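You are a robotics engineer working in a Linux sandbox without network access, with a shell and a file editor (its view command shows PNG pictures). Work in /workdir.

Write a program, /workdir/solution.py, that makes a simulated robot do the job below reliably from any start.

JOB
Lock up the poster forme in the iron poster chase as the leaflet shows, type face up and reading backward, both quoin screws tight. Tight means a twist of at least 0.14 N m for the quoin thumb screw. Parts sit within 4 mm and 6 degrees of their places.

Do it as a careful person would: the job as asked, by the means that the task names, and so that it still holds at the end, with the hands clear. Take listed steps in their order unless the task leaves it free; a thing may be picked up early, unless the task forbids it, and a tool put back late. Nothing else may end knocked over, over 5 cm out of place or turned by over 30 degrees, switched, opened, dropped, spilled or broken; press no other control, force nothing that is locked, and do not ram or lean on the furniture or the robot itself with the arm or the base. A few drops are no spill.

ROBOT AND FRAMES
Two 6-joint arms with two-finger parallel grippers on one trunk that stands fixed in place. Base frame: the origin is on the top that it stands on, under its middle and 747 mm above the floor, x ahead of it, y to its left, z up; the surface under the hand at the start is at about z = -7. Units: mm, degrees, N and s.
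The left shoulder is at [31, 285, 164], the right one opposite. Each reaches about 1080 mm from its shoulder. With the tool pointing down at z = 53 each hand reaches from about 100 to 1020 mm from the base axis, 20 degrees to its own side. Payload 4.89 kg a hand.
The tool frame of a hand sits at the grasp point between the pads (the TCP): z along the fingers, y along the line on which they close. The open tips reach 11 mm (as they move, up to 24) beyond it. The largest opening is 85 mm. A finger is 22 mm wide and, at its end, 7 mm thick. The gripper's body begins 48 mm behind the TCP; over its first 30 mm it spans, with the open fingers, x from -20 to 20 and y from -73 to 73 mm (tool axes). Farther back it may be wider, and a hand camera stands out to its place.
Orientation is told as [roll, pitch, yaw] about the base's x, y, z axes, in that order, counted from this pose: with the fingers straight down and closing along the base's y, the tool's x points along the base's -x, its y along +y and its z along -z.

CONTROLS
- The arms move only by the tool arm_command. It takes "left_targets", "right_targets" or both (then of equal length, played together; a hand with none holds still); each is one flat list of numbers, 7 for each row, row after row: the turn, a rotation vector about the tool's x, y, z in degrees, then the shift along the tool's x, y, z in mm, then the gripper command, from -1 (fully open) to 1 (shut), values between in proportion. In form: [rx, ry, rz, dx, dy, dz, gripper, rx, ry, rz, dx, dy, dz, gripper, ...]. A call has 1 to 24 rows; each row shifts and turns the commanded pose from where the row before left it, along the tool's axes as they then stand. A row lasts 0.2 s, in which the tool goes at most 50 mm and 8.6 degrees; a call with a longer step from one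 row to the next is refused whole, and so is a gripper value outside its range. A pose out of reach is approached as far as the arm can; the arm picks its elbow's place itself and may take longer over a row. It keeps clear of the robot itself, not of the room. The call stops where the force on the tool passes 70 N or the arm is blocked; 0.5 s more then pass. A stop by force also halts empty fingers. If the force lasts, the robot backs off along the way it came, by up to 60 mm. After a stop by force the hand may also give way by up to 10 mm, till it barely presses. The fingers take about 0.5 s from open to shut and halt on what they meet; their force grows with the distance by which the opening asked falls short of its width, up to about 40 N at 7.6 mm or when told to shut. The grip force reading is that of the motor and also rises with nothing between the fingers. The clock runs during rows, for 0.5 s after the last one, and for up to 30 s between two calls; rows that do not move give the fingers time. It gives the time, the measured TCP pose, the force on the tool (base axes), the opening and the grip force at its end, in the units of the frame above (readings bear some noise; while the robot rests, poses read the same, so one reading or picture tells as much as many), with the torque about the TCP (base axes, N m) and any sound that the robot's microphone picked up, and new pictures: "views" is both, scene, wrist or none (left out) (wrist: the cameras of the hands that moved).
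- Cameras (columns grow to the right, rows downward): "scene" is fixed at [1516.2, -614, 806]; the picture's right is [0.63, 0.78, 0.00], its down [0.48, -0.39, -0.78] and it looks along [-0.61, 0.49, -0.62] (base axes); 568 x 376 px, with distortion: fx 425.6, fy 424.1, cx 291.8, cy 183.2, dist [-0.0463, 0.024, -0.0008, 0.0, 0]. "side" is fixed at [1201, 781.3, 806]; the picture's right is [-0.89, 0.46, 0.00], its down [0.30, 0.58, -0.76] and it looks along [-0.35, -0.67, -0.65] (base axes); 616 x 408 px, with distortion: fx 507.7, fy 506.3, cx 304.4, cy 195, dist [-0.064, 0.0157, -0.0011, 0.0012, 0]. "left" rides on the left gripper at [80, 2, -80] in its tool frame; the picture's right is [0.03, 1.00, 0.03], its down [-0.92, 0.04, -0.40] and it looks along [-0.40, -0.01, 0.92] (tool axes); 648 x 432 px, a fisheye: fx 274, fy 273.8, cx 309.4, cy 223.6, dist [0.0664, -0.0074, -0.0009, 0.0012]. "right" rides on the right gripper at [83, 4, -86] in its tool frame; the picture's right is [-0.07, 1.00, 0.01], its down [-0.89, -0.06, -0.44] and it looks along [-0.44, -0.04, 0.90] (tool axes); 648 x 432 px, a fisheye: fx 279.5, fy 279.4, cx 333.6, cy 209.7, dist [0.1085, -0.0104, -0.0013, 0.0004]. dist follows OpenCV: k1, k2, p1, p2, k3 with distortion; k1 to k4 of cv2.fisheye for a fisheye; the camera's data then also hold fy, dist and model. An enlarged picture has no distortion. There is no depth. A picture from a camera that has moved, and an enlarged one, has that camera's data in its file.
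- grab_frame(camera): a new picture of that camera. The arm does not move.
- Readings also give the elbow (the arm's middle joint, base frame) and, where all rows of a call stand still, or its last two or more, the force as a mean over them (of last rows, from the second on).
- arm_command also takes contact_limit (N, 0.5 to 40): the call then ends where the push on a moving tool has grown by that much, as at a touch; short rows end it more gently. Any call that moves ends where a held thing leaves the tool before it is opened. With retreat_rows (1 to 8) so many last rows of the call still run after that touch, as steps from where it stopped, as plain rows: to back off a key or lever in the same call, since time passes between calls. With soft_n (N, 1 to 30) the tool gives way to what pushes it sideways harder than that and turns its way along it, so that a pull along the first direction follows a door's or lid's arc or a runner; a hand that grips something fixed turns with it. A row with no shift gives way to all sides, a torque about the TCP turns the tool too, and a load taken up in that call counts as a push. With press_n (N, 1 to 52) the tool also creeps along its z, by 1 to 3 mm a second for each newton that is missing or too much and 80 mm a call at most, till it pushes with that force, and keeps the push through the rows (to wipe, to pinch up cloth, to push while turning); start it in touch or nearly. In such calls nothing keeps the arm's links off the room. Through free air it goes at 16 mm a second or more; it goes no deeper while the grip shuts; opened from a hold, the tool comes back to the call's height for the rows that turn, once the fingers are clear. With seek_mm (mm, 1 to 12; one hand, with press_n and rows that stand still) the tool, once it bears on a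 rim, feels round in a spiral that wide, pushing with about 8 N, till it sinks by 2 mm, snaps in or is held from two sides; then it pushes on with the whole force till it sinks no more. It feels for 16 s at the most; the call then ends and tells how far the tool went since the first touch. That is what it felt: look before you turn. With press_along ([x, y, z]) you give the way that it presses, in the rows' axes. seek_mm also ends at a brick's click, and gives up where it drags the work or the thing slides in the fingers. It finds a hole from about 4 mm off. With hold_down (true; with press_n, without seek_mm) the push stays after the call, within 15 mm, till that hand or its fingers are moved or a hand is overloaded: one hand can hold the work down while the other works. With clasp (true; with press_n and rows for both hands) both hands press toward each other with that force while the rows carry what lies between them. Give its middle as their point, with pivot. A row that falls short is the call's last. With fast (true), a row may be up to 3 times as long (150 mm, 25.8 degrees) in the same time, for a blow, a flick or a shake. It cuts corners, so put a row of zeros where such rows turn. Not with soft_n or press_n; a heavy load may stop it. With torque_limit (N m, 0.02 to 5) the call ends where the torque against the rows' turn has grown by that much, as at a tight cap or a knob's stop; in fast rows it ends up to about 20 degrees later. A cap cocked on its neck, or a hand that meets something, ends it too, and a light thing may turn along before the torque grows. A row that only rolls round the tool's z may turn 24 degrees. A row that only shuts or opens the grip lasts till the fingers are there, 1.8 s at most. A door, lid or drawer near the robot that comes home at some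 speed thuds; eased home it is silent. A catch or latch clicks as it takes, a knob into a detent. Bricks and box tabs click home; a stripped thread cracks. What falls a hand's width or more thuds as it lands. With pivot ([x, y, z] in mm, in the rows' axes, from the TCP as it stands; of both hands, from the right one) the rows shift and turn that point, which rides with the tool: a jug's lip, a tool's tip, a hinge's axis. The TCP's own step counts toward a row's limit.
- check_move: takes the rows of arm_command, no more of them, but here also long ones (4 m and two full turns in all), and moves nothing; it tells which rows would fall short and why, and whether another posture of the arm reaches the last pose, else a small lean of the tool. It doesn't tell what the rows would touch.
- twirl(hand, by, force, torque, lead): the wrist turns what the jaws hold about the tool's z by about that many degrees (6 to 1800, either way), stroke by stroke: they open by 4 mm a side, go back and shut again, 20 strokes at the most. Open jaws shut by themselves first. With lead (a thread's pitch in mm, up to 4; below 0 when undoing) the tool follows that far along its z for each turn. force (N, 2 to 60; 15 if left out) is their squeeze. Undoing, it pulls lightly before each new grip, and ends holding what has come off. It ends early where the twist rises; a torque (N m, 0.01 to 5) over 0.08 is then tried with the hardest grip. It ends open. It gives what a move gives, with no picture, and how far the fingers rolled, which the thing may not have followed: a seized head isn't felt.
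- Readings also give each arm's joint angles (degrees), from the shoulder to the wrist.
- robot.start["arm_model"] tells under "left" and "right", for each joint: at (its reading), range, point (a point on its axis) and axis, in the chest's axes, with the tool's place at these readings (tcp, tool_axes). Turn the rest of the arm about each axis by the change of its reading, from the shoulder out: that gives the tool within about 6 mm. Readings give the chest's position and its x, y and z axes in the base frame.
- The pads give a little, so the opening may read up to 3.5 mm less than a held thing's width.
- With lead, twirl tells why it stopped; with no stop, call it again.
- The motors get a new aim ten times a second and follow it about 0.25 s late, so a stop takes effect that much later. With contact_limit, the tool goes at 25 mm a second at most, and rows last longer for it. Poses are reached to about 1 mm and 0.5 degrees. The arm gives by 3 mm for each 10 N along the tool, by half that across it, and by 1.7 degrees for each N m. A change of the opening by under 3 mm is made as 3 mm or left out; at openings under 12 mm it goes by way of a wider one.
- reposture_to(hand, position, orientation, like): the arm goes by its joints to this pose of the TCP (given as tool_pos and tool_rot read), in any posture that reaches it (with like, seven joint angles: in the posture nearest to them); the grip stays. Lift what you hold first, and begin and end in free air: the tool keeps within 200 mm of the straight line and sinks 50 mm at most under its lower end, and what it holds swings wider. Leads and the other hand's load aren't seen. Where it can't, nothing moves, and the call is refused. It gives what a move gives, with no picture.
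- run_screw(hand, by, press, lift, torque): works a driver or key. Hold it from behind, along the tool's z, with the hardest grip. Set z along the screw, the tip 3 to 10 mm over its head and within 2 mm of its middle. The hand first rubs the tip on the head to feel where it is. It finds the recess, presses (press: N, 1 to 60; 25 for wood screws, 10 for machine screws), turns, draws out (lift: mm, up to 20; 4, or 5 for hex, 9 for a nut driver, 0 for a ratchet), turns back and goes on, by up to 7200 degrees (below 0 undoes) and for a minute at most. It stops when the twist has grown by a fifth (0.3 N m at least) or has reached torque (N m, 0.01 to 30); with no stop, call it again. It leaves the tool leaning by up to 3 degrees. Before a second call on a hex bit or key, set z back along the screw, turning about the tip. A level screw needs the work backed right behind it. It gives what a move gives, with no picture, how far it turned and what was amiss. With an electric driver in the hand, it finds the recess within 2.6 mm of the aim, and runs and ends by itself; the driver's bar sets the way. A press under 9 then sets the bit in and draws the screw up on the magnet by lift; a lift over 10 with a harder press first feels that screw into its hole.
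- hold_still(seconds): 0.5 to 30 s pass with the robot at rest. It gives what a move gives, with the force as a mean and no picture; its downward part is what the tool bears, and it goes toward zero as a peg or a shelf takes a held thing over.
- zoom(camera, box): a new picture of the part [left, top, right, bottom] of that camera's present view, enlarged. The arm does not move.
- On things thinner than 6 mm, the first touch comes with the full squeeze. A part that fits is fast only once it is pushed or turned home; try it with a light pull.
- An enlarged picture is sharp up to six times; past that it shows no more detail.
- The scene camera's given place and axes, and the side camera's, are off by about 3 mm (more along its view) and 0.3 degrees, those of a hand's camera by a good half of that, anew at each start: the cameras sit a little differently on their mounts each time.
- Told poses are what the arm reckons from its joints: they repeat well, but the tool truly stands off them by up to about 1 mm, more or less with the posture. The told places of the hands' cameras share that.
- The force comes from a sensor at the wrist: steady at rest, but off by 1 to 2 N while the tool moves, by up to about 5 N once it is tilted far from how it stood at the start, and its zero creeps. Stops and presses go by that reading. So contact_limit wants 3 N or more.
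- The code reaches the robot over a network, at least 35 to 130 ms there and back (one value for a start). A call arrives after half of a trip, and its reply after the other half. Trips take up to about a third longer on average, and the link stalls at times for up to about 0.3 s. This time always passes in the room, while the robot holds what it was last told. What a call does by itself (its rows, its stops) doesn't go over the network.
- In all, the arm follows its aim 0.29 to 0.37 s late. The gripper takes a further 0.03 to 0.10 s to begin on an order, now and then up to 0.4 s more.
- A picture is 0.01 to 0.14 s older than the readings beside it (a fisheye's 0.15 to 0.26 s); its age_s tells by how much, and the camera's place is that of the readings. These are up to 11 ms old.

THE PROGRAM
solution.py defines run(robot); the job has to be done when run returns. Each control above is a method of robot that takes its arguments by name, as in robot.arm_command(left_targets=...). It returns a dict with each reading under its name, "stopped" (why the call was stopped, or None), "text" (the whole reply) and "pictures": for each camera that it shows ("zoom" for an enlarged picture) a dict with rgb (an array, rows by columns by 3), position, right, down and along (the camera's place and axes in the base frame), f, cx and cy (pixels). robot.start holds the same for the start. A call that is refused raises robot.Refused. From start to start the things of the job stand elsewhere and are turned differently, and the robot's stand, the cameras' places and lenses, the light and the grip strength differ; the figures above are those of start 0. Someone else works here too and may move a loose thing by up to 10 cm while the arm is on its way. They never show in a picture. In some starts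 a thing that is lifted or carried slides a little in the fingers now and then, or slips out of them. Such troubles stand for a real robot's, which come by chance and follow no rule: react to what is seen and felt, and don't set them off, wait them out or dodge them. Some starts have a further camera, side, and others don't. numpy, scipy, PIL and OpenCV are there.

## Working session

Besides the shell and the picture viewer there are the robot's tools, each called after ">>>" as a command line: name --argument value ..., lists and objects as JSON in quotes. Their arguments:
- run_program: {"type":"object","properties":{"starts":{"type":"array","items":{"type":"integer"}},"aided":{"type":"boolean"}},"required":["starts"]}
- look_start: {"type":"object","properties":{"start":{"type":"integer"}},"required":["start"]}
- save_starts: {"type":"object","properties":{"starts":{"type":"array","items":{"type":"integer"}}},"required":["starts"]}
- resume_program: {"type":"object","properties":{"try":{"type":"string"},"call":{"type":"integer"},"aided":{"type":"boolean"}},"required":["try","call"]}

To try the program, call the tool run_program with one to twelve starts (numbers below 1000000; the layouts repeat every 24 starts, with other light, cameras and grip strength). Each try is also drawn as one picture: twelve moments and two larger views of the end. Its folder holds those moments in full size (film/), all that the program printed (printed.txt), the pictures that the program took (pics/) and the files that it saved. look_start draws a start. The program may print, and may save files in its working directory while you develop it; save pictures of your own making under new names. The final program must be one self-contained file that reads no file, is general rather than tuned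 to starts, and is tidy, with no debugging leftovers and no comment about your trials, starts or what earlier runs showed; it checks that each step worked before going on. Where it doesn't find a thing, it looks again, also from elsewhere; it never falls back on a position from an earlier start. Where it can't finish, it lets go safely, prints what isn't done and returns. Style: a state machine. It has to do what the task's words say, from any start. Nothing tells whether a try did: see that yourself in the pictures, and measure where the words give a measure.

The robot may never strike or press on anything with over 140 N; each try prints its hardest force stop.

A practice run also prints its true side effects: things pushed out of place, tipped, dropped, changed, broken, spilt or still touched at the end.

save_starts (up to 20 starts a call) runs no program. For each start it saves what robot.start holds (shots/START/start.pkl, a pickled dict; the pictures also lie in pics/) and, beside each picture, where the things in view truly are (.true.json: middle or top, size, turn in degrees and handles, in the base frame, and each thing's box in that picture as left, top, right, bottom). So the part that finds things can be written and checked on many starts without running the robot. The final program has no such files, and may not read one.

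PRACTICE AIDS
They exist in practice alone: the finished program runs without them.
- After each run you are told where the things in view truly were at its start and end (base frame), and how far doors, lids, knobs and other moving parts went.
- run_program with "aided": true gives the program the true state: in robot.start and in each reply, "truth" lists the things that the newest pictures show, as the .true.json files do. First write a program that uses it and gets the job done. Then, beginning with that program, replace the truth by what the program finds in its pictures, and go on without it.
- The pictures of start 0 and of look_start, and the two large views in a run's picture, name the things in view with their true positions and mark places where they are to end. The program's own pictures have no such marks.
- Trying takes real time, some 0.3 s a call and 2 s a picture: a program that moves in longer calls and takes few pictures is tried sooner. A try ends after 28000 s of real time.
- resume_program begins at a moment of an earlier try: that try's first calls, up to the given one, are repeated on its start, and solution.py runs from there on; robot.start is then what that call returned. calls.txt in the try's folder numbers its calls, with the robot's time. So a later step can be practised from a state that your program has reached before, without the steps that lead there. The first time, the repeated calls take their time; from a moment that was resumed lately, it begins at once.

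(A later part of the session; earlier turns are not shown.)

```bash
cd /workdir && ls runs/046_start279 runs/046_start279/film | head -50; cat runs/046_start279/calls.txt | cut -c1-260 | head -24; cat src/40_kinematics.py src/45_arm.py src/50_rig.py
```

```text
runs/046_start279:
calls.txt
calls2.txt
film
film.png
log.txt
pics
printed.txt
solution.py

runs/046_start279/film:
00_0s.png
01_4s.png
02_4s.png
03_14s.png
04_16s.png
05_29s.png
06_29s.png
07_31s.png
08_47s.png
09_52s.png
10_52s.png
11_56s.png
1 2.2 s arm_command
2 4.4 s arm_command
3 4.5 s grab_frame
4 4.6 s grab_frame
5 5.6 s arm_command
6 5.7 s grab_frame
7 6.7 s arm_command
8 6.8 s grab_frame
9 14.3 s arm_command
10 15.3 s arm_command
11 16.3 s arm_command
12 16.4 s grab_frame
13 16.5 s grab_frame
14 17.5 s arm_command
15 17.6 s grab_frame
16 18.6 s arm_command
17 18.7 s grab_frame
18 29.4 s arm_command
19 30.4 s arm_command
20 31.4 s arm_command
21 31.5 s grab_frame
22 31.6 s grab_frame
23 32.6 s arm_command
24 32.7 s grab_frame
# ----------------------------------------------------------------------------
# The arms' geometry. A posture is [swing of the arm, reach of its wrist,
# height of the TCP, outward tilt, sideways lean and roll of the tool].
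# ----------------------------------------------------------------------------
DOWN = turn(Y * 180)
WIDE = 85.2
FINGER_WIDTH, FINGER_THICKNESS, TIP_THICKNESS, TIP_LENGTH = 22.0, 12.5, 7.0, 4.5
UPPER_ARM, FOREARM, WRIST_ASIDE, WRIST_AHEAD, TOOL_LENGTH = 425.0, 392.0, 134.0, 100.0, 242.0
OVERSHOOT = 1.5  # near full stretch, so much more reach lowers the elbow a good deal
FOREARM_RADII = [41] * 19 + [57, 57, 57, 52, 46]
LIMITS = np.array([[-80, 60, -30, -50, -55, -170], [80, 815, 650, 70, 55, 170]])
EFFORT = np.array([12.0, 1.0, 1.0, 5.0, 5.0, 2.0])
PARKED = np.array([-2.0, 250.0, 420.0, 0.0, 0.0, 0.0])
TRUNK = Box.standing(130, 130, 0, 700)
BASES = [Box.standing(200, 200, -15, 100).at(shift([60, y, 0])) for y in (-420, 420)]


def tip_reach(opening):
    """How far the finger tips stand beyond the TCP."""
    return 57.15 * np.sqrt(1 - (opening / 114.3 - 0.1028) ** 2) - 32.85


def fingers(opening):
    """The ends of both fingers as boxes in the tool's frame."""
    tip, x = tip_reach(opening), FINGER_WIDTH / 2
    return [Box.between([-x, side * opening / 2, tip - top], [x, side * (opening / 2 + thickness), tip - bottom])
            for side in (-1, 1)
            for thickness, bottom, top in ((TIP_THICKNESS, 0, TIP_LENGTH), (FINGER_THICKNESS, TIP_LENGTH, 38))]


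def hand_balls(opening):
    """The gripper above its fingers, with its camera, as rows of centre and radius in the tool's frame."""
    knuckle = opening / 2 + 18
    return np.array([[0, -knuckle, -38, 20], [0, knuckle, -38, 20], [0, -52, -66, 23], [0, 52, -66, 23],
                     [0, 0, -88, 42], [0, 0, -125, 45], [0, 0, -165, 45], [0, 0, -205, 42],
                     [84, 2, -100, 30], [50, 0, -125, 25], [-48, 0, -85, 28]], float)


def awkwardness(postures):
    """A far roll counts a little; an outward swing counts more, for it turns the shoulder toward other work."""
    return np.abs(postures[:, 5]) / 30 + 2 * np.maximum(-6 - postures[:, 0], 0)


def gaps(balls, others):
    """For each set of balls, its least distance from the other balls."""
    apart = cdist(balls[..., :3].reshape(-1, 3), others[:, :3]) - others[:, 3]
    return (apart.min(1).reshape(balls.shape[:2]) - balls[..., 3]).min(1)


class Linkage:
    """Relates the postures of one arm, its tool's poses and the room that it takes up."""

    def __init__(self, side):
        self.inward = np.array([1, -side, 1])
        self.shoulder = np.array([60.0, 420.0 * side, 164.0])

    def axes(self, swing):
        cos, sin = np.cos(swing)[:, None], np.sin(swing)[:, None]
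        return (cos * X + sin * Y) * self.inward, (cos * Y - sin * X) * self.inward

    def postures(self, poses):
        poses = np.reshape(poses, (-1, 4, 4))
        tool_x, tool_z = poses[:, :3, 0], poses[:, :3, 2]
        wrist = poses[:, :3, 3] - TOOL_LENGTH * tool_z - self.shoulder
        swing = np.radians(heading(wrist * self.inward)) - np.arcsin(np.minimum(WRIST_ASIDE / norm(wrist[:, :2]), 1))
        out, aside = self.axes(swing)
        tilt = np.arctan2((tool_z * out).sum(1), -tool_z[:, 2])
        lean = np.arcsin(np.clip((tool_z * aside).sum(1), -1, 1))
        back = -np.cos(tilt)[:, None] * out - np.sin(tilt)[:, None] * Z
        roll = np.arctan2((np.cross(tool_z, back) * tool_x).sum(1), (back * tool_x).sum(1))
        reach = (wrist * out).sum(1) - WRIST_AHEAD * np.cos(tilt)
        return np.column_stack([np.degrees(swing), reach, poses[:, 2, 3], *np.degrees([tilt, lean, roll])])

    def joints(self, postures):
        """The tool's poses, and for each the first wrist joint and the arm's two level axes."""
        postures = np.reshape(postures, (-1, 6))
        out, aside = self.axes(np.radians(postures[:, 0]))
        tilt, lean, roll = np.radians(postures[:, 3:]).T[..., None]
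        ahead = np.cos(tilt) * out + np.sin(tilt) * Z
        tool_z = np.cos(lean) * (np.sin(tilt) * out - np.cos(tilt) * Z) + np.sin(lean) * aside
        tool_x = -np.cos(roll) * ahead - np.sin(roll) * np.cross(tool_z, ahead)
        onward = WRIST_ASIDE * aside + WRIST_AHEAD * ahead + TOOL_LENGTH * tool_z
        wrist = self.shoulder + postures[:, 1:2] * out
        wrist[:, 2] = postures[:, 2] - onward[:, 2]
        poses = np.tile(np.eye(4), (len(postures), 1, 1))
        poses[:, :3] = np.stack([tool_x, np.cross(tool_z, tool_x), tool_z, wrist + onward], -1)
        return poses, wrist, out, aside

    def poses(self, postures):
        return self.joints(postures)[0]

    def allows(self, postures):
        span = norm(self.joints(postures)[1] - self.shoulder)
        return ((postures > LIMITS[0]) & (postures < LIMITS[1])).all(1) & (span > 150) & (span < 811)

    def body(self, postures):
        """For each posture, the balls that fill the arm's upper and its lower half."""
        poses, wrist, out, aside = self.joints(postures)
        span = norm(wrist - self.shoulder) + OVERSHOOT
        rise = np.arcsin((wrist[:, 2] - self.shoulder[2]) / span)
        rise += np.arccos(np.clip((span ** 2 + UPPER_ARM ** 2 - FOREARM ** 2) / (2 * span * UPPER_ARM), -1, 1))
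        elbow = self.shoulder + UPPER_ARM * (np.cos(rise)[:, None] * out + np.sin(rise)[:, None] * Z)
        shoulder = np.broadcast_to(self.shoulder, wrist.shape)

        def rod(start, end, radius, count):
            return np.insert(np.linspace(start, end, count, axis=1), 3, radius, -1)

        upper = [rod(shoulder - 120 * Z, shoulder, 65, 3), rod(shoulder + 70 * aside, shoulder + 155 * aside, 60, 3),
                 rod(shoulder + 138 * aside, elbow + 138 * aside, 54, 12),
                 rod(elbow + 25 * aside, elbow + 147 * aside, 56, 6)]
        second, third = wrist + WRIST_ASIDE * aside, poses[:, :3, 3] - TOOL_LENGTH * poses[:, :3, 2]
        lower = [rod(elbow + 7 * aside, wrist + 7 * aside, FOREARM_RADII, 24), rod(wrist - 20 * aside, second, 43, 6),
                 rod(1.3 * second - 0.3 * third, third, [47, 45, 45, 45, 45], 5)]
        return np.hstack(upper), np.hstack(lower)


def placed_balls(poses, balls):
    centres = balls[:, :3] @ poses[:, :3, :3].transpose(0, 2, 1) + poses[:, None, :3, 3]
    return np.dstack([centres, np.broadcast_to(balls[:, 3], centres.shape[:2])])


@dataclass
class Space:
    """What one arm has to keep clear of: tall boxes, low boxes, the bench's top and the other arm."""
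    linkage: Linkage
    tall: list
    low: list
    floor: float
    other: np.ndarray

    def arm_room(self, postures, opening=WIDE):
        """The least clearance of the arm and the gripper's body in each posture."""
        postures = np.reshape(postures, (-1, 6))
        possible, room = self.linkage.allows(postures), np.full(len(postures), -1e3)
        if possible.any():
            upper, lower = self.linkage.body(postures[possible])
            hand = placed_balls(self.linkage.poses(postures[possible]), hand_balls(opening))
            whole = np.hstack([upper[:, 8:], lower, hand])
            own = norm(hand[:, :, None, :3] - upper[:, None, :16, :3]) - hand[:, :, None, 3] - upper[:, None, :16, 3]
            rooms = [own.min((1, 2)) - 8, gaps(whole[:, ::2], self.other) - 30,
                     (hand[..., 2] - hand[..., 3]).min(1) - self.floor]
            rooms += [(box.distance(whole[..., :3]) - whole[..., 3]).min(1) for box in self.tall]
            rooms += [(box.distance(hand[..., :3]) - hand[..., 3]).min(1) + 4 for box in self.low]
            room[possible] = np.min(rooms, 0)
        return room

    def tip_room(self, poses, boxes, spacing=11):
        """The least clearance, in each pose of the tool, of boxes that ride with it."""
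        poses = np.reshape(poses, (-1, 4, 4))
        local = np.vstack([box.points(spacing) for box in boxes])
        points = placed_balls(poses, np.insert(local, 3, 0, 1))[..., :3]
        room = np.minimum(points[..., 2].min(1) - self.floor, 30)
        for box in (*self.tall, *self.low):
            near = box.distance(poses[:, :3, 3]) < norm(local).max() + 30
            if near.any():
                room[near] = np.minimum(room[near], box.distance(points[near]).min(1))
        return room

    def own_room(self, postures, boxes):
        """The least clearance, in each posture, of boxes that ride with the tool from the arm's upper half."""
        balls = np.insert(np.vstack([box.points(25) for box in boxes]), 3, 0, 1)
        points, upper = placed_balls(self.linkage.poses(postures), balls), self.linkage.body(postures)[0]
        return (norm(points[:, :, None, :3] - upper[:, None, :12, :3]) - upper[:, None, :12, 3]).min((1, 2)) - 10

    def route(self, start, goal, opening, load, effort):
        """Postures that lead from one posture to another with room to spare, or None."""
        def room(postures):
            tips = self.tip_room(self.linkage.poses(postures), [*fingers(opening), *load])
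            own = self.own_room(postures, load or fingers(opening)[::2])
            return np.column_stack([self.arm_room(postures, opening), tips, own])

        def leg(one, other):
            return np.linspace(one, other, int(norm((other - one) * EFFORT) / 12) + 2)

        wanted = np.minimum(room(np.array([start, goal])).min(0) - 1.5 * effort, np.array([18, 10, 20]) / effort ** 0.5)
        stops = [start, goal]
        for end, roll, (pull, lift) in itertools.product(
                (start, goal), (start[5], goal[5]), ((0, 0), (6, 25), (30, 70), (-70, 40), (90, 180), (190, 330))):
            stops.append([*(end[:5] + [0, -pull, lift, 0, 0]), roll])
        chance = np.random.default_rng()
        for spread in np.linspace(0.2, 1.5, 30 * effort):
            stop = start + chance.random() * (goal - start) + spread * chance.normal(size=6) * [12, 110, 0, 6, 0, 30]
            stops.append(stop + [0, 0, spread * 250 * chance.random(), 0, 0, 0])
        for end, spread in itertools.product((start, goal), np.linspace(20, 130, 70 * (effort - 1))):
            stops.append(end + spread * (chance.normal(size=6) / EFFORT + [0, 0, 0.7, 0, 0, 0]))
        stops = np.array(stops)
        stops = stops[(room(stops) >= wanted).all(1)]
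        costs, checked = (cdist(stops * EFFORT, stops * EFFORT) + 40) ** effort, set()
        for _ in range(300 * effort):
            before = dijkstra(costs, indices=0, return_predecessors=True)[1]
            if before[1] < 0:
                break
            chain = [(before[1], 1)]
            while chain[0][0]:
                chain.insert(0, (before[chain[0][0]], chain[0][0]))
            for one, other in chain:
                if (one, other) not in checked and (room(leg(stops[one], stops[other])) < wanted).any():
                    costs[one, other] = costs[other, one] = np.inf
                    break
                checked.add((one, other))
            else:
                return np.vstack([leg(stops[one], stops[other]) for one, other in chain])
        return None


# ----------------------------------------------------------------------------
# One arm of the robot
# ----------------------------------------------------------------------------
class Setback(Exception):
    """A step did not work; the weight tells how much of the job's patience that uses up."""

    def __init__(self, message, weight=1.0):
        super().__init__(message)
        self.weight = weight


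class Arm:
    def __init__(self, robot, name, readings):
        self.robot, self.name, self.readings = robot, name, readings
        self.linkage = Linkage(1 if name == "left" else -1)
        self.asked = WIDE
        self.held, self.hold, self.gripped = None, None, 0.0
        self.correction, self.offset = np.eye(4), np.zeros(3)
        self.lens = View(robot.start["pictures"][name])
        self.mount = inverse(self.pose) @ self.lens.told

    def read(self, what):
        return np.array(self.readings[f"{self.name}_{what}"], float)

    @property
    def pose(self):
        roll, pitch, yaw = self.read("tool_rot")
        return flat(*(self.read("tool_pos") - self.offset), yaw) @ turn(Y * pitch) @ turn(X * roll) @ DOWN

    @property
    def posture(self):
        return self.linkage.postures(self.pose)[0]

    @property
    def opening(self):
        return float(self.read("opening"))

    @property
    def force(self):
        return self.read("contact_force")

    @property
    def load(self):
        return self.held.boxes(self.hold) if self.held else []

    def balls(self, posture):
        upper, lower = self.linkage.body(posture[None])
        load = [np.insert(box.points(30), 3, 0, 1) for box in self.load]
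        hand = placed_balls(self.linkage.poses(posture), np.vstack([hand_balls(WIDE), *load]))
        return np.hstack([upper[:, ::2], lower[:, ::2], hand])[0]

    def call(self, control, **arguments):
        try:
            reply = getattr(self.robot, control)(**arguments)
        except self.robot.Refused as refusal:
            raise Setback(f"{control} was refused: {refusal}") from None
        self.readings.update(reply)
        return reply

    def play(self, poses, **options):
        """Send the tool through the poses, one for each row. Returns why it was stopped, if it was."""
        rows = [[*turn_between(one, other), *(inverse(one) @ other)[:3, 3], 1 - 2 * self.asked / WIDE]
                for one, other in zip([self.pose, *poses], poses)]
        for index in range(0, len(rows), 24):
            targets = {f"{self.name}_targets": np.ravel(rows[index:index + 24]).tolist()}
            stopped = self.call("arm_command", **targets, **options)["stopped"]
            if self.held and self.opening < self.gripped - 3.5:
                part, self.held = self.held, None
                part.pose = self.pose @ self.hold
                part.forget()
                raise Setback(f"the {part.name} has slipped out of the jaws")
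            if stopped and "blocked" in stopped:
                raise Setback(f"the {self.name} arm was blocked", 5)
            if stopped:
                return stopped
        return None

    def straight(self, goal, stride=12.0, **options):
        start = self.pose
        way, spin = goal[:3, 3] - start[:3, 3], turn_between(start, goal)
        count = int(max(norm(way) / stride, norm(spin) / min(stride, 7))) + 1
        shares = np.arange(1, count + 1) / count
        return self.play([shift(share * way) @ start @ turn(share * spin) for share in shares], **options)

    def slide(self, way, stride=12.0, **options):
        return self.straight(shift(way) @ self.pose, stride, **options)

    def feel(self, way, force=3.0, stride=2.5):
        """Move gently; tells whether the tool met something."""
        return bool(self.slide(way, stride, contact_limit=force))

    def feel_to(self, goal, force=3.0, stride=2.5):
        """Move gently to where a pose is; tells whether the tool was held up on the way."""
        self.feel((goal - self.pose)[:3, 3], force, stride)
        return norm((goal - self.pose)[:3, 3]) > 3

    def settle(self, goal, tolerance=0.4):
        for _ in range(3):
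            if norm(goal[:3, 3] - self.pose[:3, 3]) < tolerance and norm(turn_between(self.pose, goal)) < 0.4:
                break
            if self.straight(goal):
                raise Setback(f"the {self.name} hand was held up")

    def travel(self, postures):
        poses = self.linkage.poses(postures)
        costs = [max(norm(other[:3, 3] - one[:3, 3]) / 42, norm(turn_between(one, other)) / 7.5, 1e-6)
                 for one, other in zip(poses, poses[1:])]
        progress = np.cumsum([0, *costs])
        pace = np.cumsum([0.5, *np.ones(int(progress[-1])), 0.5])
        rows = np.column_stack([np.interp(pace / pace[-1] * progress[-1], progress, column) for column in postures.T])
        return self.play(self.linkage.poses(rows))

    def grip(self, opening):
        self.asked = float(np.clip(opening, 0, WIDE))
        self.play([self.pose] * 2)

    def view(self, picture):
        view = View(picture, self.screens())
        view.arm, view.tool = self, shift(self.offset) @ self.pose
        self.correct(view)
        return view

    def correct(self, view):
        view.pose = shift(-self.offset) @ view.tool @ self.correction @ inverse(view.tool) @ view.told

    def screens(self):
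        """The parts of the gripper that stand in its camera's view."""
        opening = max(self.opening, 0)
        links = [Box.between([-21, side * (opening / 2 - 1), tip_reach(opening) - 34], [21, side * 78, -110])
                 for side in (-1, 1)]
        boxes = [*(box.grown(1.5) for box in fingers(opening)), *links, Box.between([-36, -50, -48], [36, 50, -150])]
        return [box.at(self.pose) for box in boxes]


# ----------------------------------------------------------------------------
# Both arms and the cameras at the bench: getting about and taking pictures
# ----------------------------------------------------------------------------
def ball_points(centre, radius):
    return centre + radius * np.array([toward(yaw) for yaw in range(0, 360, 30)])


def surroundings(part, pose):
    """What a close picture of a part takes in; a screw's is wider, so that its knurls don't show."""
    box = part.shape.hull.at(pose)
    return np.vstack([box.grown(12).points(1e3), ball_points(box.pose[:3, 3], 130 if part.kind == "screw" else 70)])


class Rig:
    def __init__(self, robot, bench):
        self.robot, self.bench = robot, bench
        readings = dict(robot.start)
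        self.arms = [Arm(robot, name, readings) for name in ("right", "left")]
        self.fixed = [name for name in ("scene", "side") if name in robot.start["pictures"]]

    def other(self, arm):
        return self.arms[arm is self.arms[0]]

    def space(self, arm, without=()):
        """The room that this arm has while the other one is parked."""
        other = self.other(arm)
        return Space(arm.linkage, [TRUNK, *self.bench.tall()], self.bench.low([arm.held, *without]), self.bench.top,
                     other.balls(PARKED))

    def make_sure_of_room(self, arm, poses):
        if self.space(arm).arm_room(arm.linkage.postures(poses), arm.asked).min() < -3:
            raise Setback(f"the {arm.name} arm has no room where it is to go")

    def go(self, arm, pose, opening=None):
        """Take the hand through free air to a pose; the other arm makes way first."""
        arm.asked = arm.asked if opening is None else opening
        self.make_sure_of_room(arm, pose)
        other = self.other(arm)
        if norm((other.posture - PARKED) * EFFORT) > 30:
            self.drive(other, PARKED)
        self.drive(arm, arm.linkage.postures(pose)[0])

    def drive(self, arm, posture):
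        """Take an arm to a posture, past the other one as it stands."""
        other, opening = self.other(arm), max(arm.opening, arm.asked)
        space = replace(self.space(arm), other=other.balls(other.posture))
        routes = (space.route(arm.posture, posture, opening, arm.load, effort) for effort in (1, 2, 3))
        route = next((route for route in routes if route is not None), None)
        if route is None:
            raise Setback(f"the {arm.name} arm has no free way")
        stopped = arm.travel(route)
        if stopped:
            raise Setback(f"the {arm.name} arm was stopped: {stopped}", 4)

    def viewpoints(self, arm, centre, distance, without=()):
        """Poses from which the hand's camera sees a point, and how good each is (lower is better)."""
        out = unit((centre - arm.linkage.shoulder) * [1, 1, 0])
        sight = arm.mount[:3, 3] + distance * unit(Z - 0.2 * X)
        choices = lattice([0, 8, 16, 24, 32, 40, -12, -24, -36], range(0, 360, 15)).reshape(-1, 2)
        poses = np.array([shift(centre) @ turn(np.cross(out, Z) * tilt) @ turn(Z * yaw) @ DOWN @ shift(-sight)
                          for tilt, yaw in choices])
        space, postures, opening = self.space(arm, without), arm.linkage.postures(poses), max(arm.opening, 0)
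        free = space.arm_room(postures, opening) > 12
        free[free] = space.tip_room(poses[free], [*fingers(opening), *arm.load]) > 10
        eyes = (poses @ arm.mount)[:, :3, 3]
        for box in space.tall:
            free &= ~box.grown(12).hides(centre + 15 * Z, eyes) | (box.distance(centre + 15 * Z) < 22)
        slant = np.degrees(np.arccos(unit(eyes - centre)[:, 2]))
        costs = np.abs(choices[:, 0]) / 2 + slant + norm((postures - arm.posture) * EFFORT) / 40 + awkwardness(postures)
        return poses[free], costs[free]

    def zoom(self, camera, whole, points):
        """An enlarged picture of those of the points that lie in the camera's whole view."""
        pixels = whole.project(np.reshape(points, (-1, 3)))
        middle = np.clip((pixels.min(0) + pixels.max(0)) / 2, 25, whole.size - 25)
        half = np.maximum(np.ptp(pixels, axis=0) / 2, 24)
        box = [*np.maximum(middle - half, 0), *np.minimum(middle + half, whole.size - 1)]
        return self.arms[0].call("zoom", camera=camera, box=[int(side) for side in box])["pictures"]["zoom"]

    def look(self, arm, points, at_load=False):
        """An enlarged picture of the points from where the hand is."""
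        arm.play([arm.pose])
        arm.lens.pose = arm.pose @ arm.mount
        view = arm.view(self.zoom(arm.name, arm.lens, points))
        view.screens += [*self.bench.screens(), *(box.grown(2).at(arm.pose) for box in arm.load if not at_load)]
        return view

    def look_around(self, arm):
        """The whole view of a hand's camera."""
        arm.play([arm.pose])
        view = arm.view(arm.call("grab_frame", camera=arm.name)["pictures"][arm.name])
        view.screens += self.bench.screens()
        return view

    def visit(self, centre, radius, distance, arms=None, shun=(), all_round=False):
        """Take a hand over a point for a picture, away from the eyes of the views to shun; None if it can't be.

        To see the point all round, the hand is also rolled otherwise than it was for those views.
        """
        offers = []
        for arm in arms or self.arms:
            for stretch in (1, 1.25, 1.6, 2.1, 2.8, 0.8):
                for pose, cost in zip(*self.viewpoints(arm, centre, stretch * distance)):
                    likeness = sum(max(0, 110 - norm((pose @ arm.mount)[:3, 3] - view.eye)) for view in shun)
                    likeness += sum(50 * pose[:3, 0] @ view.tool[:3, 0] for view in shun if all_round)
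                    offers.append((cost + 45 * abs(np.log(stretch)) + likeness, arm, pose))
        if not offers:
            return None
        _, arm, pose = min(offers, key=lambda offer: offer[0])
        self.go(arm, pose)
        return self.look(arm, ball_points(centre, radius))
```

```bash
cd /workdir && cat src/80_job.py
```

```text
# ----------------------------------------------------------------------------
# The job, as a state machine
# ----------------------------------------------------------------------------
HALFWAY = 7
PATIENCE, TOLL = 18.0, 0.08  # for each step of the leaflet, and what each state takes of it


class State(Enum):
    GET_BEARINGS = auto()
    MEASURE_CHASE = auto()
    SURVEY = auto()
    CHOOSE = auto()
    SEARCH = auto()
    RAKE = auto()
    PLAN = auto()
    FETCH = auto()
    DELIVER = auto()
    PUSH = auto()
    LOOSEN = auto()
    TIGHTEN = auto()
    INSPECT = auto()
    RECOVER = auto()
    LEAVE = auto()
    END = auto()


class Job:
    """Each state is the method of its name, which returns the next state."""

    def __init__(self, robot):
        self.bench = Bench()
        self.rig = Rig(robot, self.bench)
        self.planner = Planner(self.rig)
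        self.raking = Raking(self.planner)
        self.hands = Hands(self.planner)
        self.wide, self.searched = [], []
        self.part, self.move = None, None
        self.inspected = None
        self.margin = 8.0
        self.raking_from = 1  # the step from which parts are brought into reach ahead of their turn
        self.spent, self.plans, self.pushes, self.stuck = Counter(), Counter(), Counter(), Counter()

    def run(self, state=State.GET_BEARINGS):
        while state is not State.END:
            self.spent[self.bench.step] += TOLL
            if self.spent[self.bench.step] > PATIENCE:
                state = State.LEAVE
            note(self,state)#D
            try:
                state = getattr(self, state.name.lower())()
            except Setback as setback:
                print(f"Setback: {setback}.")
                self.spent[self.bench.step] += setback.weight
                state = State.RECOVER

    @property
    def busy_arm(self):
        return next((arm for arm in self.rig.arms if arm.held), None)

    def get_bearings(self):
        """Find the chase and the cards from afar, with the hands raised."""
        bench, rig = self.bench, self.rig
        for arm in rig.arms:
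            arm.slide(Z * max(430 - arm.pose[2, 3], 30), 40)
        afar = [View(rig.arms[0].call("grab_frame", camera=name)["pictures"][name]) for name in rig.fixed]
        self.wide += [*afar, *(rig.look_around(arm) for arm in rig.arms)]
        sights = [find_chase(view, (100, -800), (1200, 800), 7, 5) for view in self.wide[-2 - len(afar):]]
        bench.chase, bench.scale, support = max(sights, key=last)
        print('chase',f([s[2] for s in sights],2))#D
        if support < 0.7:
            raise Setback("the chase is not in sight")
        bench.cards = find_cards(self.wide, bench.chase, bench.top)
        if len(bench.cards) < 2 and self.spent[bench.step] < 2:
            raise Setback("a card may be out of sight")
        return State.MEASURE_CHASE

    def feel_bed(self, arm):
        """The height of the chase's bed by this arm's readings, or None if it can't get there."""
        spots = lattice((-55, -20, 20, 55), (-50, -10, 30), range(0, 360, 30)).reshape(-1, 3)
        poses = self.bench.chase @ flats(*spots.T[:2], tip_reach(0), spots[:, 2]) @ DOWN
        space = self.rig.space(arm)
        rooms = np.min([space.arm_room(arm.linkage.postures(shift(Z * z) @ poses), 0) for z in (-5, 45)], 0)
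        if rooms.max() < 4:
            return None
        effort = norm((arm.linkage.postures(poses) - arm.posture) * EFFORT)
        arm.asked = 0.0
        self.rig.go(arm, shift(Z * 45) @ poses[np.argmax(np.minimum(rooms, 25) - effort / 100)])
        arm.slide(Z * -20)
        if not arm.feel(Z * -50, 3):
            raise Setback("the chase's bed was not felt")
        arm.slide(Z * 3)
        arm.feel(Z * -8, 3, 0.7)
        height = arm.pose[2, 3] - tip_reach(0)
        print('bed',arm.name,round(height,2),arm.force,round(self.bench.chase[2,3],1))#D
        arm.slide(Z * 50)
        arm.asked = WIDE
        return height

    def measure_chase(self):
        """Look at the empty chase from all sides and touch it; that also sets the hands' cameras right."""
        bench, views, heights = self.bench, [], {}
        for arm in self.rig.arms:
            own = []
            for distance in (290, 210, 210, 210):
                own += filter(None, [self.rig.visit(bench.chase[:3, 3], 150, distance, [arm], own, all_round=True)])
            if own and not views:
                spans = dict(x=14, y=14, z=12, rz=2)
                bench.chase = fit(own, CHASE.scaled(bench.scale), bench.chase, spans)[0]
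            height = self.feel_bed(arm) if own else None
            if height is not None:
                heights[arm] = height
            views += own
        if not heights:
            raise Setback("the chase is out of reach")
        bench.chase[2, 3] = next(iter(heights.values()))
        offsets = {arm: Z * (heights.get(arm, bench.chase[2, 3]) - bench.chase[2, 3]) for arm in self.rig.arms}
        bench.chase, bench.scale, support, hands = calibrate(views, bench.chase, bench.scale, offsets)
        print('calibrated',round(support,2),round(bench.scale,3),[h[1].round(1) for h in hands.values()])#D
        if support < 0.7:
            raise Setback("the chase was not seen well")
        for arm, (correction, offset) in hands.items():
            arm.correction, arm.offset = correction, offset
        exact = [view for view in self.wide if view.arm]
        for view in exact:
            view.arm.correct(view)
        bench.cards = max(find_cards(self.wide, bench.chase, bench.top, exact), bench.cards, key=len)
        bench.lay_out()
        return State.SURVEY

    def survey(self):
        """Find all the loose parts from above; those that seem toppled are left for a closer look."""
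        bench, views = self.bench, []
        for spot in ((400, -60), (0, -150), (-400, -40)):
            views += filter(None, [self.rig.visit(carry(bench.chase, [*spot, 0]), 270, 420)])
        corners = Box.between([-700, -420, 0], [700, 330, 0]).at(bench.chase).points(1e4)
        identify(Chart(views, corners.min(0), corners.max(0), 2), bench.parts, bench.top, bench.low(), ANY_WAY_UP)
        pickle.dump([pack(v) for v in views],open('survey.pkl','wb')); print('missing',[p.kind for p in bench.parts if p.pose is None])#D
        bench.note_extent()
        for part in bench.loose():
            if part.pose[2, 2] < 0.9:
                part.forget()
        return State.CHOOSE

    def choose(self):
        """Decide what the first step of the leaflet that is still open needs."""
        bench = self.bench
        self.part = next((part for part in bench.steps if part.pose is None), None)
        if self.part:
            return State.SEARCH
        if self.busy_arm:
            return State.RAKE
        locks = {quoin: (stick, screw) for stick, quoin, screw in bench.locks()}
        for quoin, (_, screw) in locks.items():
            screw.place[:2, 3] = (quoin.pose if quoin.near_place(15, 6) else quoin.place)[:2, 3]
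        for bench.step, self.part in enumerate(bench.steps):
            part = self.part
            stick, screw = locks.get(part, (None, None))
            slack = 6 if part.kind == "screw" else 3.3 if part.home or part in map(first, locks.values()) else 2.5
            if part.near_place(slack + self.leniency(part), 3 + self.leniency(part)):
                continue
            if screw and screw.near_place(6, 3) and part.near_place(15, 6):
                screw.home = False
                continue
            if part.kind in ("quoin", "screw") and self.inspected != part.kind:
                return State.INSPECT
            if stick and not stick.home:
                self.part = stick
                return State.PUSH
            if part.kind not in ("quoin", "screw") and part.near_place(WITHIN_A_PUSH, 8 + 6 * (part.kind in GLYPHS)):
                return State.PUSH
            return State.RAKE if self.wanted_nearer() else State.PLAN
        self.part = next((screw for _, screw in locks.values() if not screw.home), None)
        if self.part:
            return State.TIGHTEN
        return State.LEAVE if self.inspected == "all" else State.INSPECT

    def leniency(self, part):
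        """What several pushes have not taken up is left for the quoins to close."""
        return np.interp(self.pushes[part], (2, 7), (0, 3))

    def wanted_nearer(self):
        """The parts out of reach that are needed now or in this half of the forme."""
        bench = self.bench
        needed = bench.steps[bench.step:HALFWAY if bench.step < HALFWAY else None]
        needed = needed if bench.step >= self.raking_from else needed[:1]
        far = [part for part in bench.loose() if not (bench.in_chase(part.middle) or self.planner.in_reach(part))]
        lacking = Counter(part.kind for part in needed) - Counter(part.kind for part in bench.loose(far))
        return [part for part in far if part.kind in lacking]

    def search(self):
        """Look for a lost part: round the spot where it was last seen, then with empty hands all over the bench."""
        bench, part = self.bench, self.part
        spots = [carry(bench.chase, [x, y, 0]) for x in (0, -240, -480, 240, 480) for y in (-200, 70 * bool(x))]
        if part.last_seen is not None:
            spots = sorted([part.last_seen, *spots], key=lambda spot: norm(spot - part.last_seen))
        for index, spot in enumerate(spots):
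            if index > 2 and self.busy_arm:
                return self.free_hand(self.busy_arm)
            centre, views = np.array([*spot[:2], bench.top]), []
            for _ in range(1 + (spot is part.last_seen or bench.in_chase(spot))):
                views += filter(None, [self.rig.visit(centre, 190, 290, shun=[*views, *self.searched])])
            self.searched += views
            if views:
                bench.take_stock(views, centre, [arm.held for arm in self.rig.arms])
            if part.pose is not None:
                self.searched.clear()
                print('  found',f([*part.pose[:3,3],heading(part.pose[:,0])],0),f(part.pose[2,2],2))#D
                return State.CHOOSE
        raise Setback(f"the {part.name} was not found", 7)

    def rake(self):
        """Bring parts into reach, one stroke at a time; get a rake if the fingers won't do."""
        arm, wanted = self.busy_arm, self.wanted_nearer()
        if arm:
            far = [part for part in self.bench.loose([arm.held, *wanted]) if not self.planner.in_reach(part)]
            for part in (*wanted, *far):
                strokes = (self.raking.stroke(arm, part, arm.held, arm.hold, self.margin - less) for less in (0, 2))
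                stroke = next(filter(None, strokes), None)
                if stroke and (part in wanted or stroke.gain > 35):
                    return self.sweep(stroke)
            return self.free_hand(arm)
        nudges = [stroke for part in wanted for stroke in self.raking.nudges(part)]
        for stroke in nudges:
            if self.planner.in_reach(stroke.part, stroke.end):
                return self.sweep(stroke)
        self.margin = 8.0
        self.move = next(filter(None, (self.raking.next_move(part, self.margin, 14) for part in wanted)), None)
        if self.move:
            return State.FETCH
        if self.bench.step < len(self.bench.steps) - 6 and all(part.kind != self.part.kind for part in wanted):
            self.raking_from = self.bench.step + 1
            return State.CHOOSE
        self.move = next(filter(None, self.last_resorts(wanted)), None)
        if self.move:
            return State.FETCH
        if not nudges:
            raise Setback(f"the {wanted[0].name} is out of reach", 7)
        return self.sweep(nudges[0])

    def last_resorts(self, wanted):
        """Moves for parts that no rake brings in easily: to make room round them, and to do with less of it."""
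        planner, raking = self.planner, self.raking
        planner.margin = MARGIN
        yield from map(planner.clear_away, wanted)
        yield from map(planner.make_room, wanted)
        far = [other for part in wanted for other in self.bench.crowding(part)
               if other not in wanted and not planner.in_reach(other)]
        self.margin = 3.0
        yield from (raking.next_move(part, self.margin, 14) for part in (*wanted, *far))
        planner.margin = LEAST_MARGIN
        yield from map(planner.clear_away, wanted)
        yield from (raking.next_move(part, self.margin, 0) for part in wanted)

    def sweep(self, stroke):
        self.hands.sweep(stroke)
        self.raking.idle.clear()
        return State.CHOOSE

    def free_hand(self, arm):
        self.move = self.planner.lay_down(arm)
        if self.move is None:
            raise Setback(f"there is nowhere to put the {arm.held.name} down")
        return State.DELIVER

    def plan(self):
        """Find the next move of the part, or of its twin if that is easier; failing that, make room round it."""
        part, others = self.part, self.bench.loose([self.part])
        self.plans[part] += 1
        self.planner.margin = np.interp(self.plans[part], (3, 5), (MARGIN, LEAST_MARGIN))
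        for stray in (other for other in others if self.bench.plate.distance(other.middle) < -3):
            self.move = self.planner.clear_away(stray)
            if self.move:
                return State.FETCH
            if self.bench.in_chase(stray.middle) and self.stuck[stray] < 5:
                self.part = stray
                return State.LOOSEN
        self.move = self.planner.next_move(part)
        if self.move is None and self.bench.in_chase(part.middle):
            return State.LOOSEN
        for twin in (other for other in others if other.kind == part.kind and not self.bench.in_chase(part.middle)):
            part.pose, twin.pose = twin.pose, part.pose
            move = self.planner.next_move(part)
            if move and (self.move is None or move.cost < self.move.cost):
                self.move = move
            else:
                part.pose, twin.pose = twin.pose, part.pose
        if self.move is None or (self.plans[part] > 3 and self.move.cost > 2 * DETOUR):
            self.move = self.planner.make_room(part) or self.move
        if self.move:
            return State.FETCH
        self.planner.reached[part.kind, part.pose.tobytes()] = bool(self.planner.failed)
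        self.planner.failed.clear()
        raise Setback(f"no hand can take the {part.name}")

    def fetch(self):
        print(' ',self.move.part.kind,self.move.arm.name,f([self.move.cost,self.move.grasp.cost],0),'in' if self.move.setting else 'rake' if self.move.goal is None else 'stage')#D
        tool = self.move.part.pose @ self.move.grasp.pose
        try:
            self.hands.pick(self.move.arm, self.move.part, self.move.grasp)
        except Setback:
            self.planner.failed.append(tool)
            raise
        self.planner.failed.clear()
        self.pushes[self.move.part] = 0
        return State.DELIVER

    def deliver(self):
        if self.move.goal is None:
            return State.CHOOSE
        if self.move.onward:
            self.hands.hand_over(self.move)
            self.move = self.move.onward
            return State.DELIVER
        if not self.move.setting:
            self.hands.put_aside(self.move)
        elif self.move.part.kind == "screw":
            self.hands.seat(self.move)
        else:
            self.hands.put_in(self.move)
        return State.CHOOSE

    def push(self):
        """Push the part across its row or along it; the side stick leaves the foot quoin some room at first."""
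        part, ((_, foot_quoin, _), (side_stick, _, _)) = self.part, self.bench.locks()
        x, y, _ = carry(inverse(part.place), part.pose[:3, 3])
        along = abs(x) > max(1.5 + self.leniency(part), -y)
        self.pushes[part] += 1
        way = -np.sign(x) * part.place[:3, 0] if along else part.place[:3, 1]
        short = (0.1 if along else 0 if foot_quoin.near_place(4, 6) else 1.8) * (part is side_stick)
        offer = self.planner.push(part, way)
        if offer:
            self.hands.push(part, way, short, *offer)
            part.home &= not along
        elif part.near_place(3.3, 3):
            part.home = True
        else:
            offer = self.planner.drag(part, way)
            if offer is None:
                return State.PLAN
            self.hands.drag(part, *offer)
            self.hands.look_at(offer[0], part)
        return State.CHOOSE

    def loosen(self):
        """Draw a part that is stuck in the chase clear, unless a second look at it comes first."""
        part = self.part
        self.stuck[part] += 1
        attempt = self.stuck[part] - 1 - (part.pose[2, 2] > 0.9)
        offer = self.planner.drag_clear(part, attempt) if attempt >= 0 else None
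        if offer:
            self.hands.drag(part, *offer)
        part.forget()
        raise Setback(f"the {part.name} is hard to take where it lies", 0.7)

    def tighten(self):
        self.hands.tighten(self.part, next(quoin for _, quoin, screw in self.bench.locks() if screw is self.part))
        self.inspected = None
        return State.CHOOSE

    def inspect(self):
        """Check all that lies in the chase."""
        bench, views = self.bench, []
        for _ in range(2):
            views += filter(None, [self.rig.visit(bench.chase[:3, 3], 120, 200, shun=views)])
        bench.check_forme(views)
        self.inspected = self.part.kind if self.part else "all"
        return State.CHOOSE

    def recover(self):
        """Lift the hands clear, and put down what they hold."""
        for arm in self.rig.arms:
            if not arm.held and arm.asked < arm.opening - 3:
                arm.grip(arm.opening + 6)
            if arm.pose[2, 3] < self.bench.top + 75:
                arm.slide(Z * HOVER)
        if not self.bench.parts:
            return State.GET_BEARINGS
        if not self.bench.lying():
            return State.SURVEY
        self.inspected = None
        return self.free_hand(self.busy_arm) if self.busy_arm else State.CHOOSE

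    def leave(self):
        """Let go, take the hands away, and tell what is not done."""
        for arm in sorted(self.rig.arms, key=lambda one: one.pose[2, 3]):
            with suppress(Setback):
                if arm.held:
                    arm.feel(Z * (self.bench.top - arm.pose[2, 3]), 3, 4)
                    self.hands.let_go(arm, 12)
                elif arm.asked < arm.opening - 3:
                    arm.grip(arm.opening + 6)
                arm.slide(Z * HOVER)
                self.rig.go(arm, arm.linkage.poses(PARKED)[0], WIDE)
        undone = [f"the {part.name} is not in its place" for part in self.bench.steps if not part.near_place(4, 6)]
        undone += ["a screw is not tight" for part in self.bench.steps if part.kind == "screw" and not part.home]
        if not self.bench.steps:
            undone = ["the chase was not found"]
        print(f"Not done: {'; '.join(undone)}." if undone else "The forme is locked up.")
        say(f"Not done: {undone[0]}" if undone else "locked", {k:round(v) for k,v in self.spent.items() if v>2})#D
        return State.END


def run(robot):
    Job(robot).run()
```

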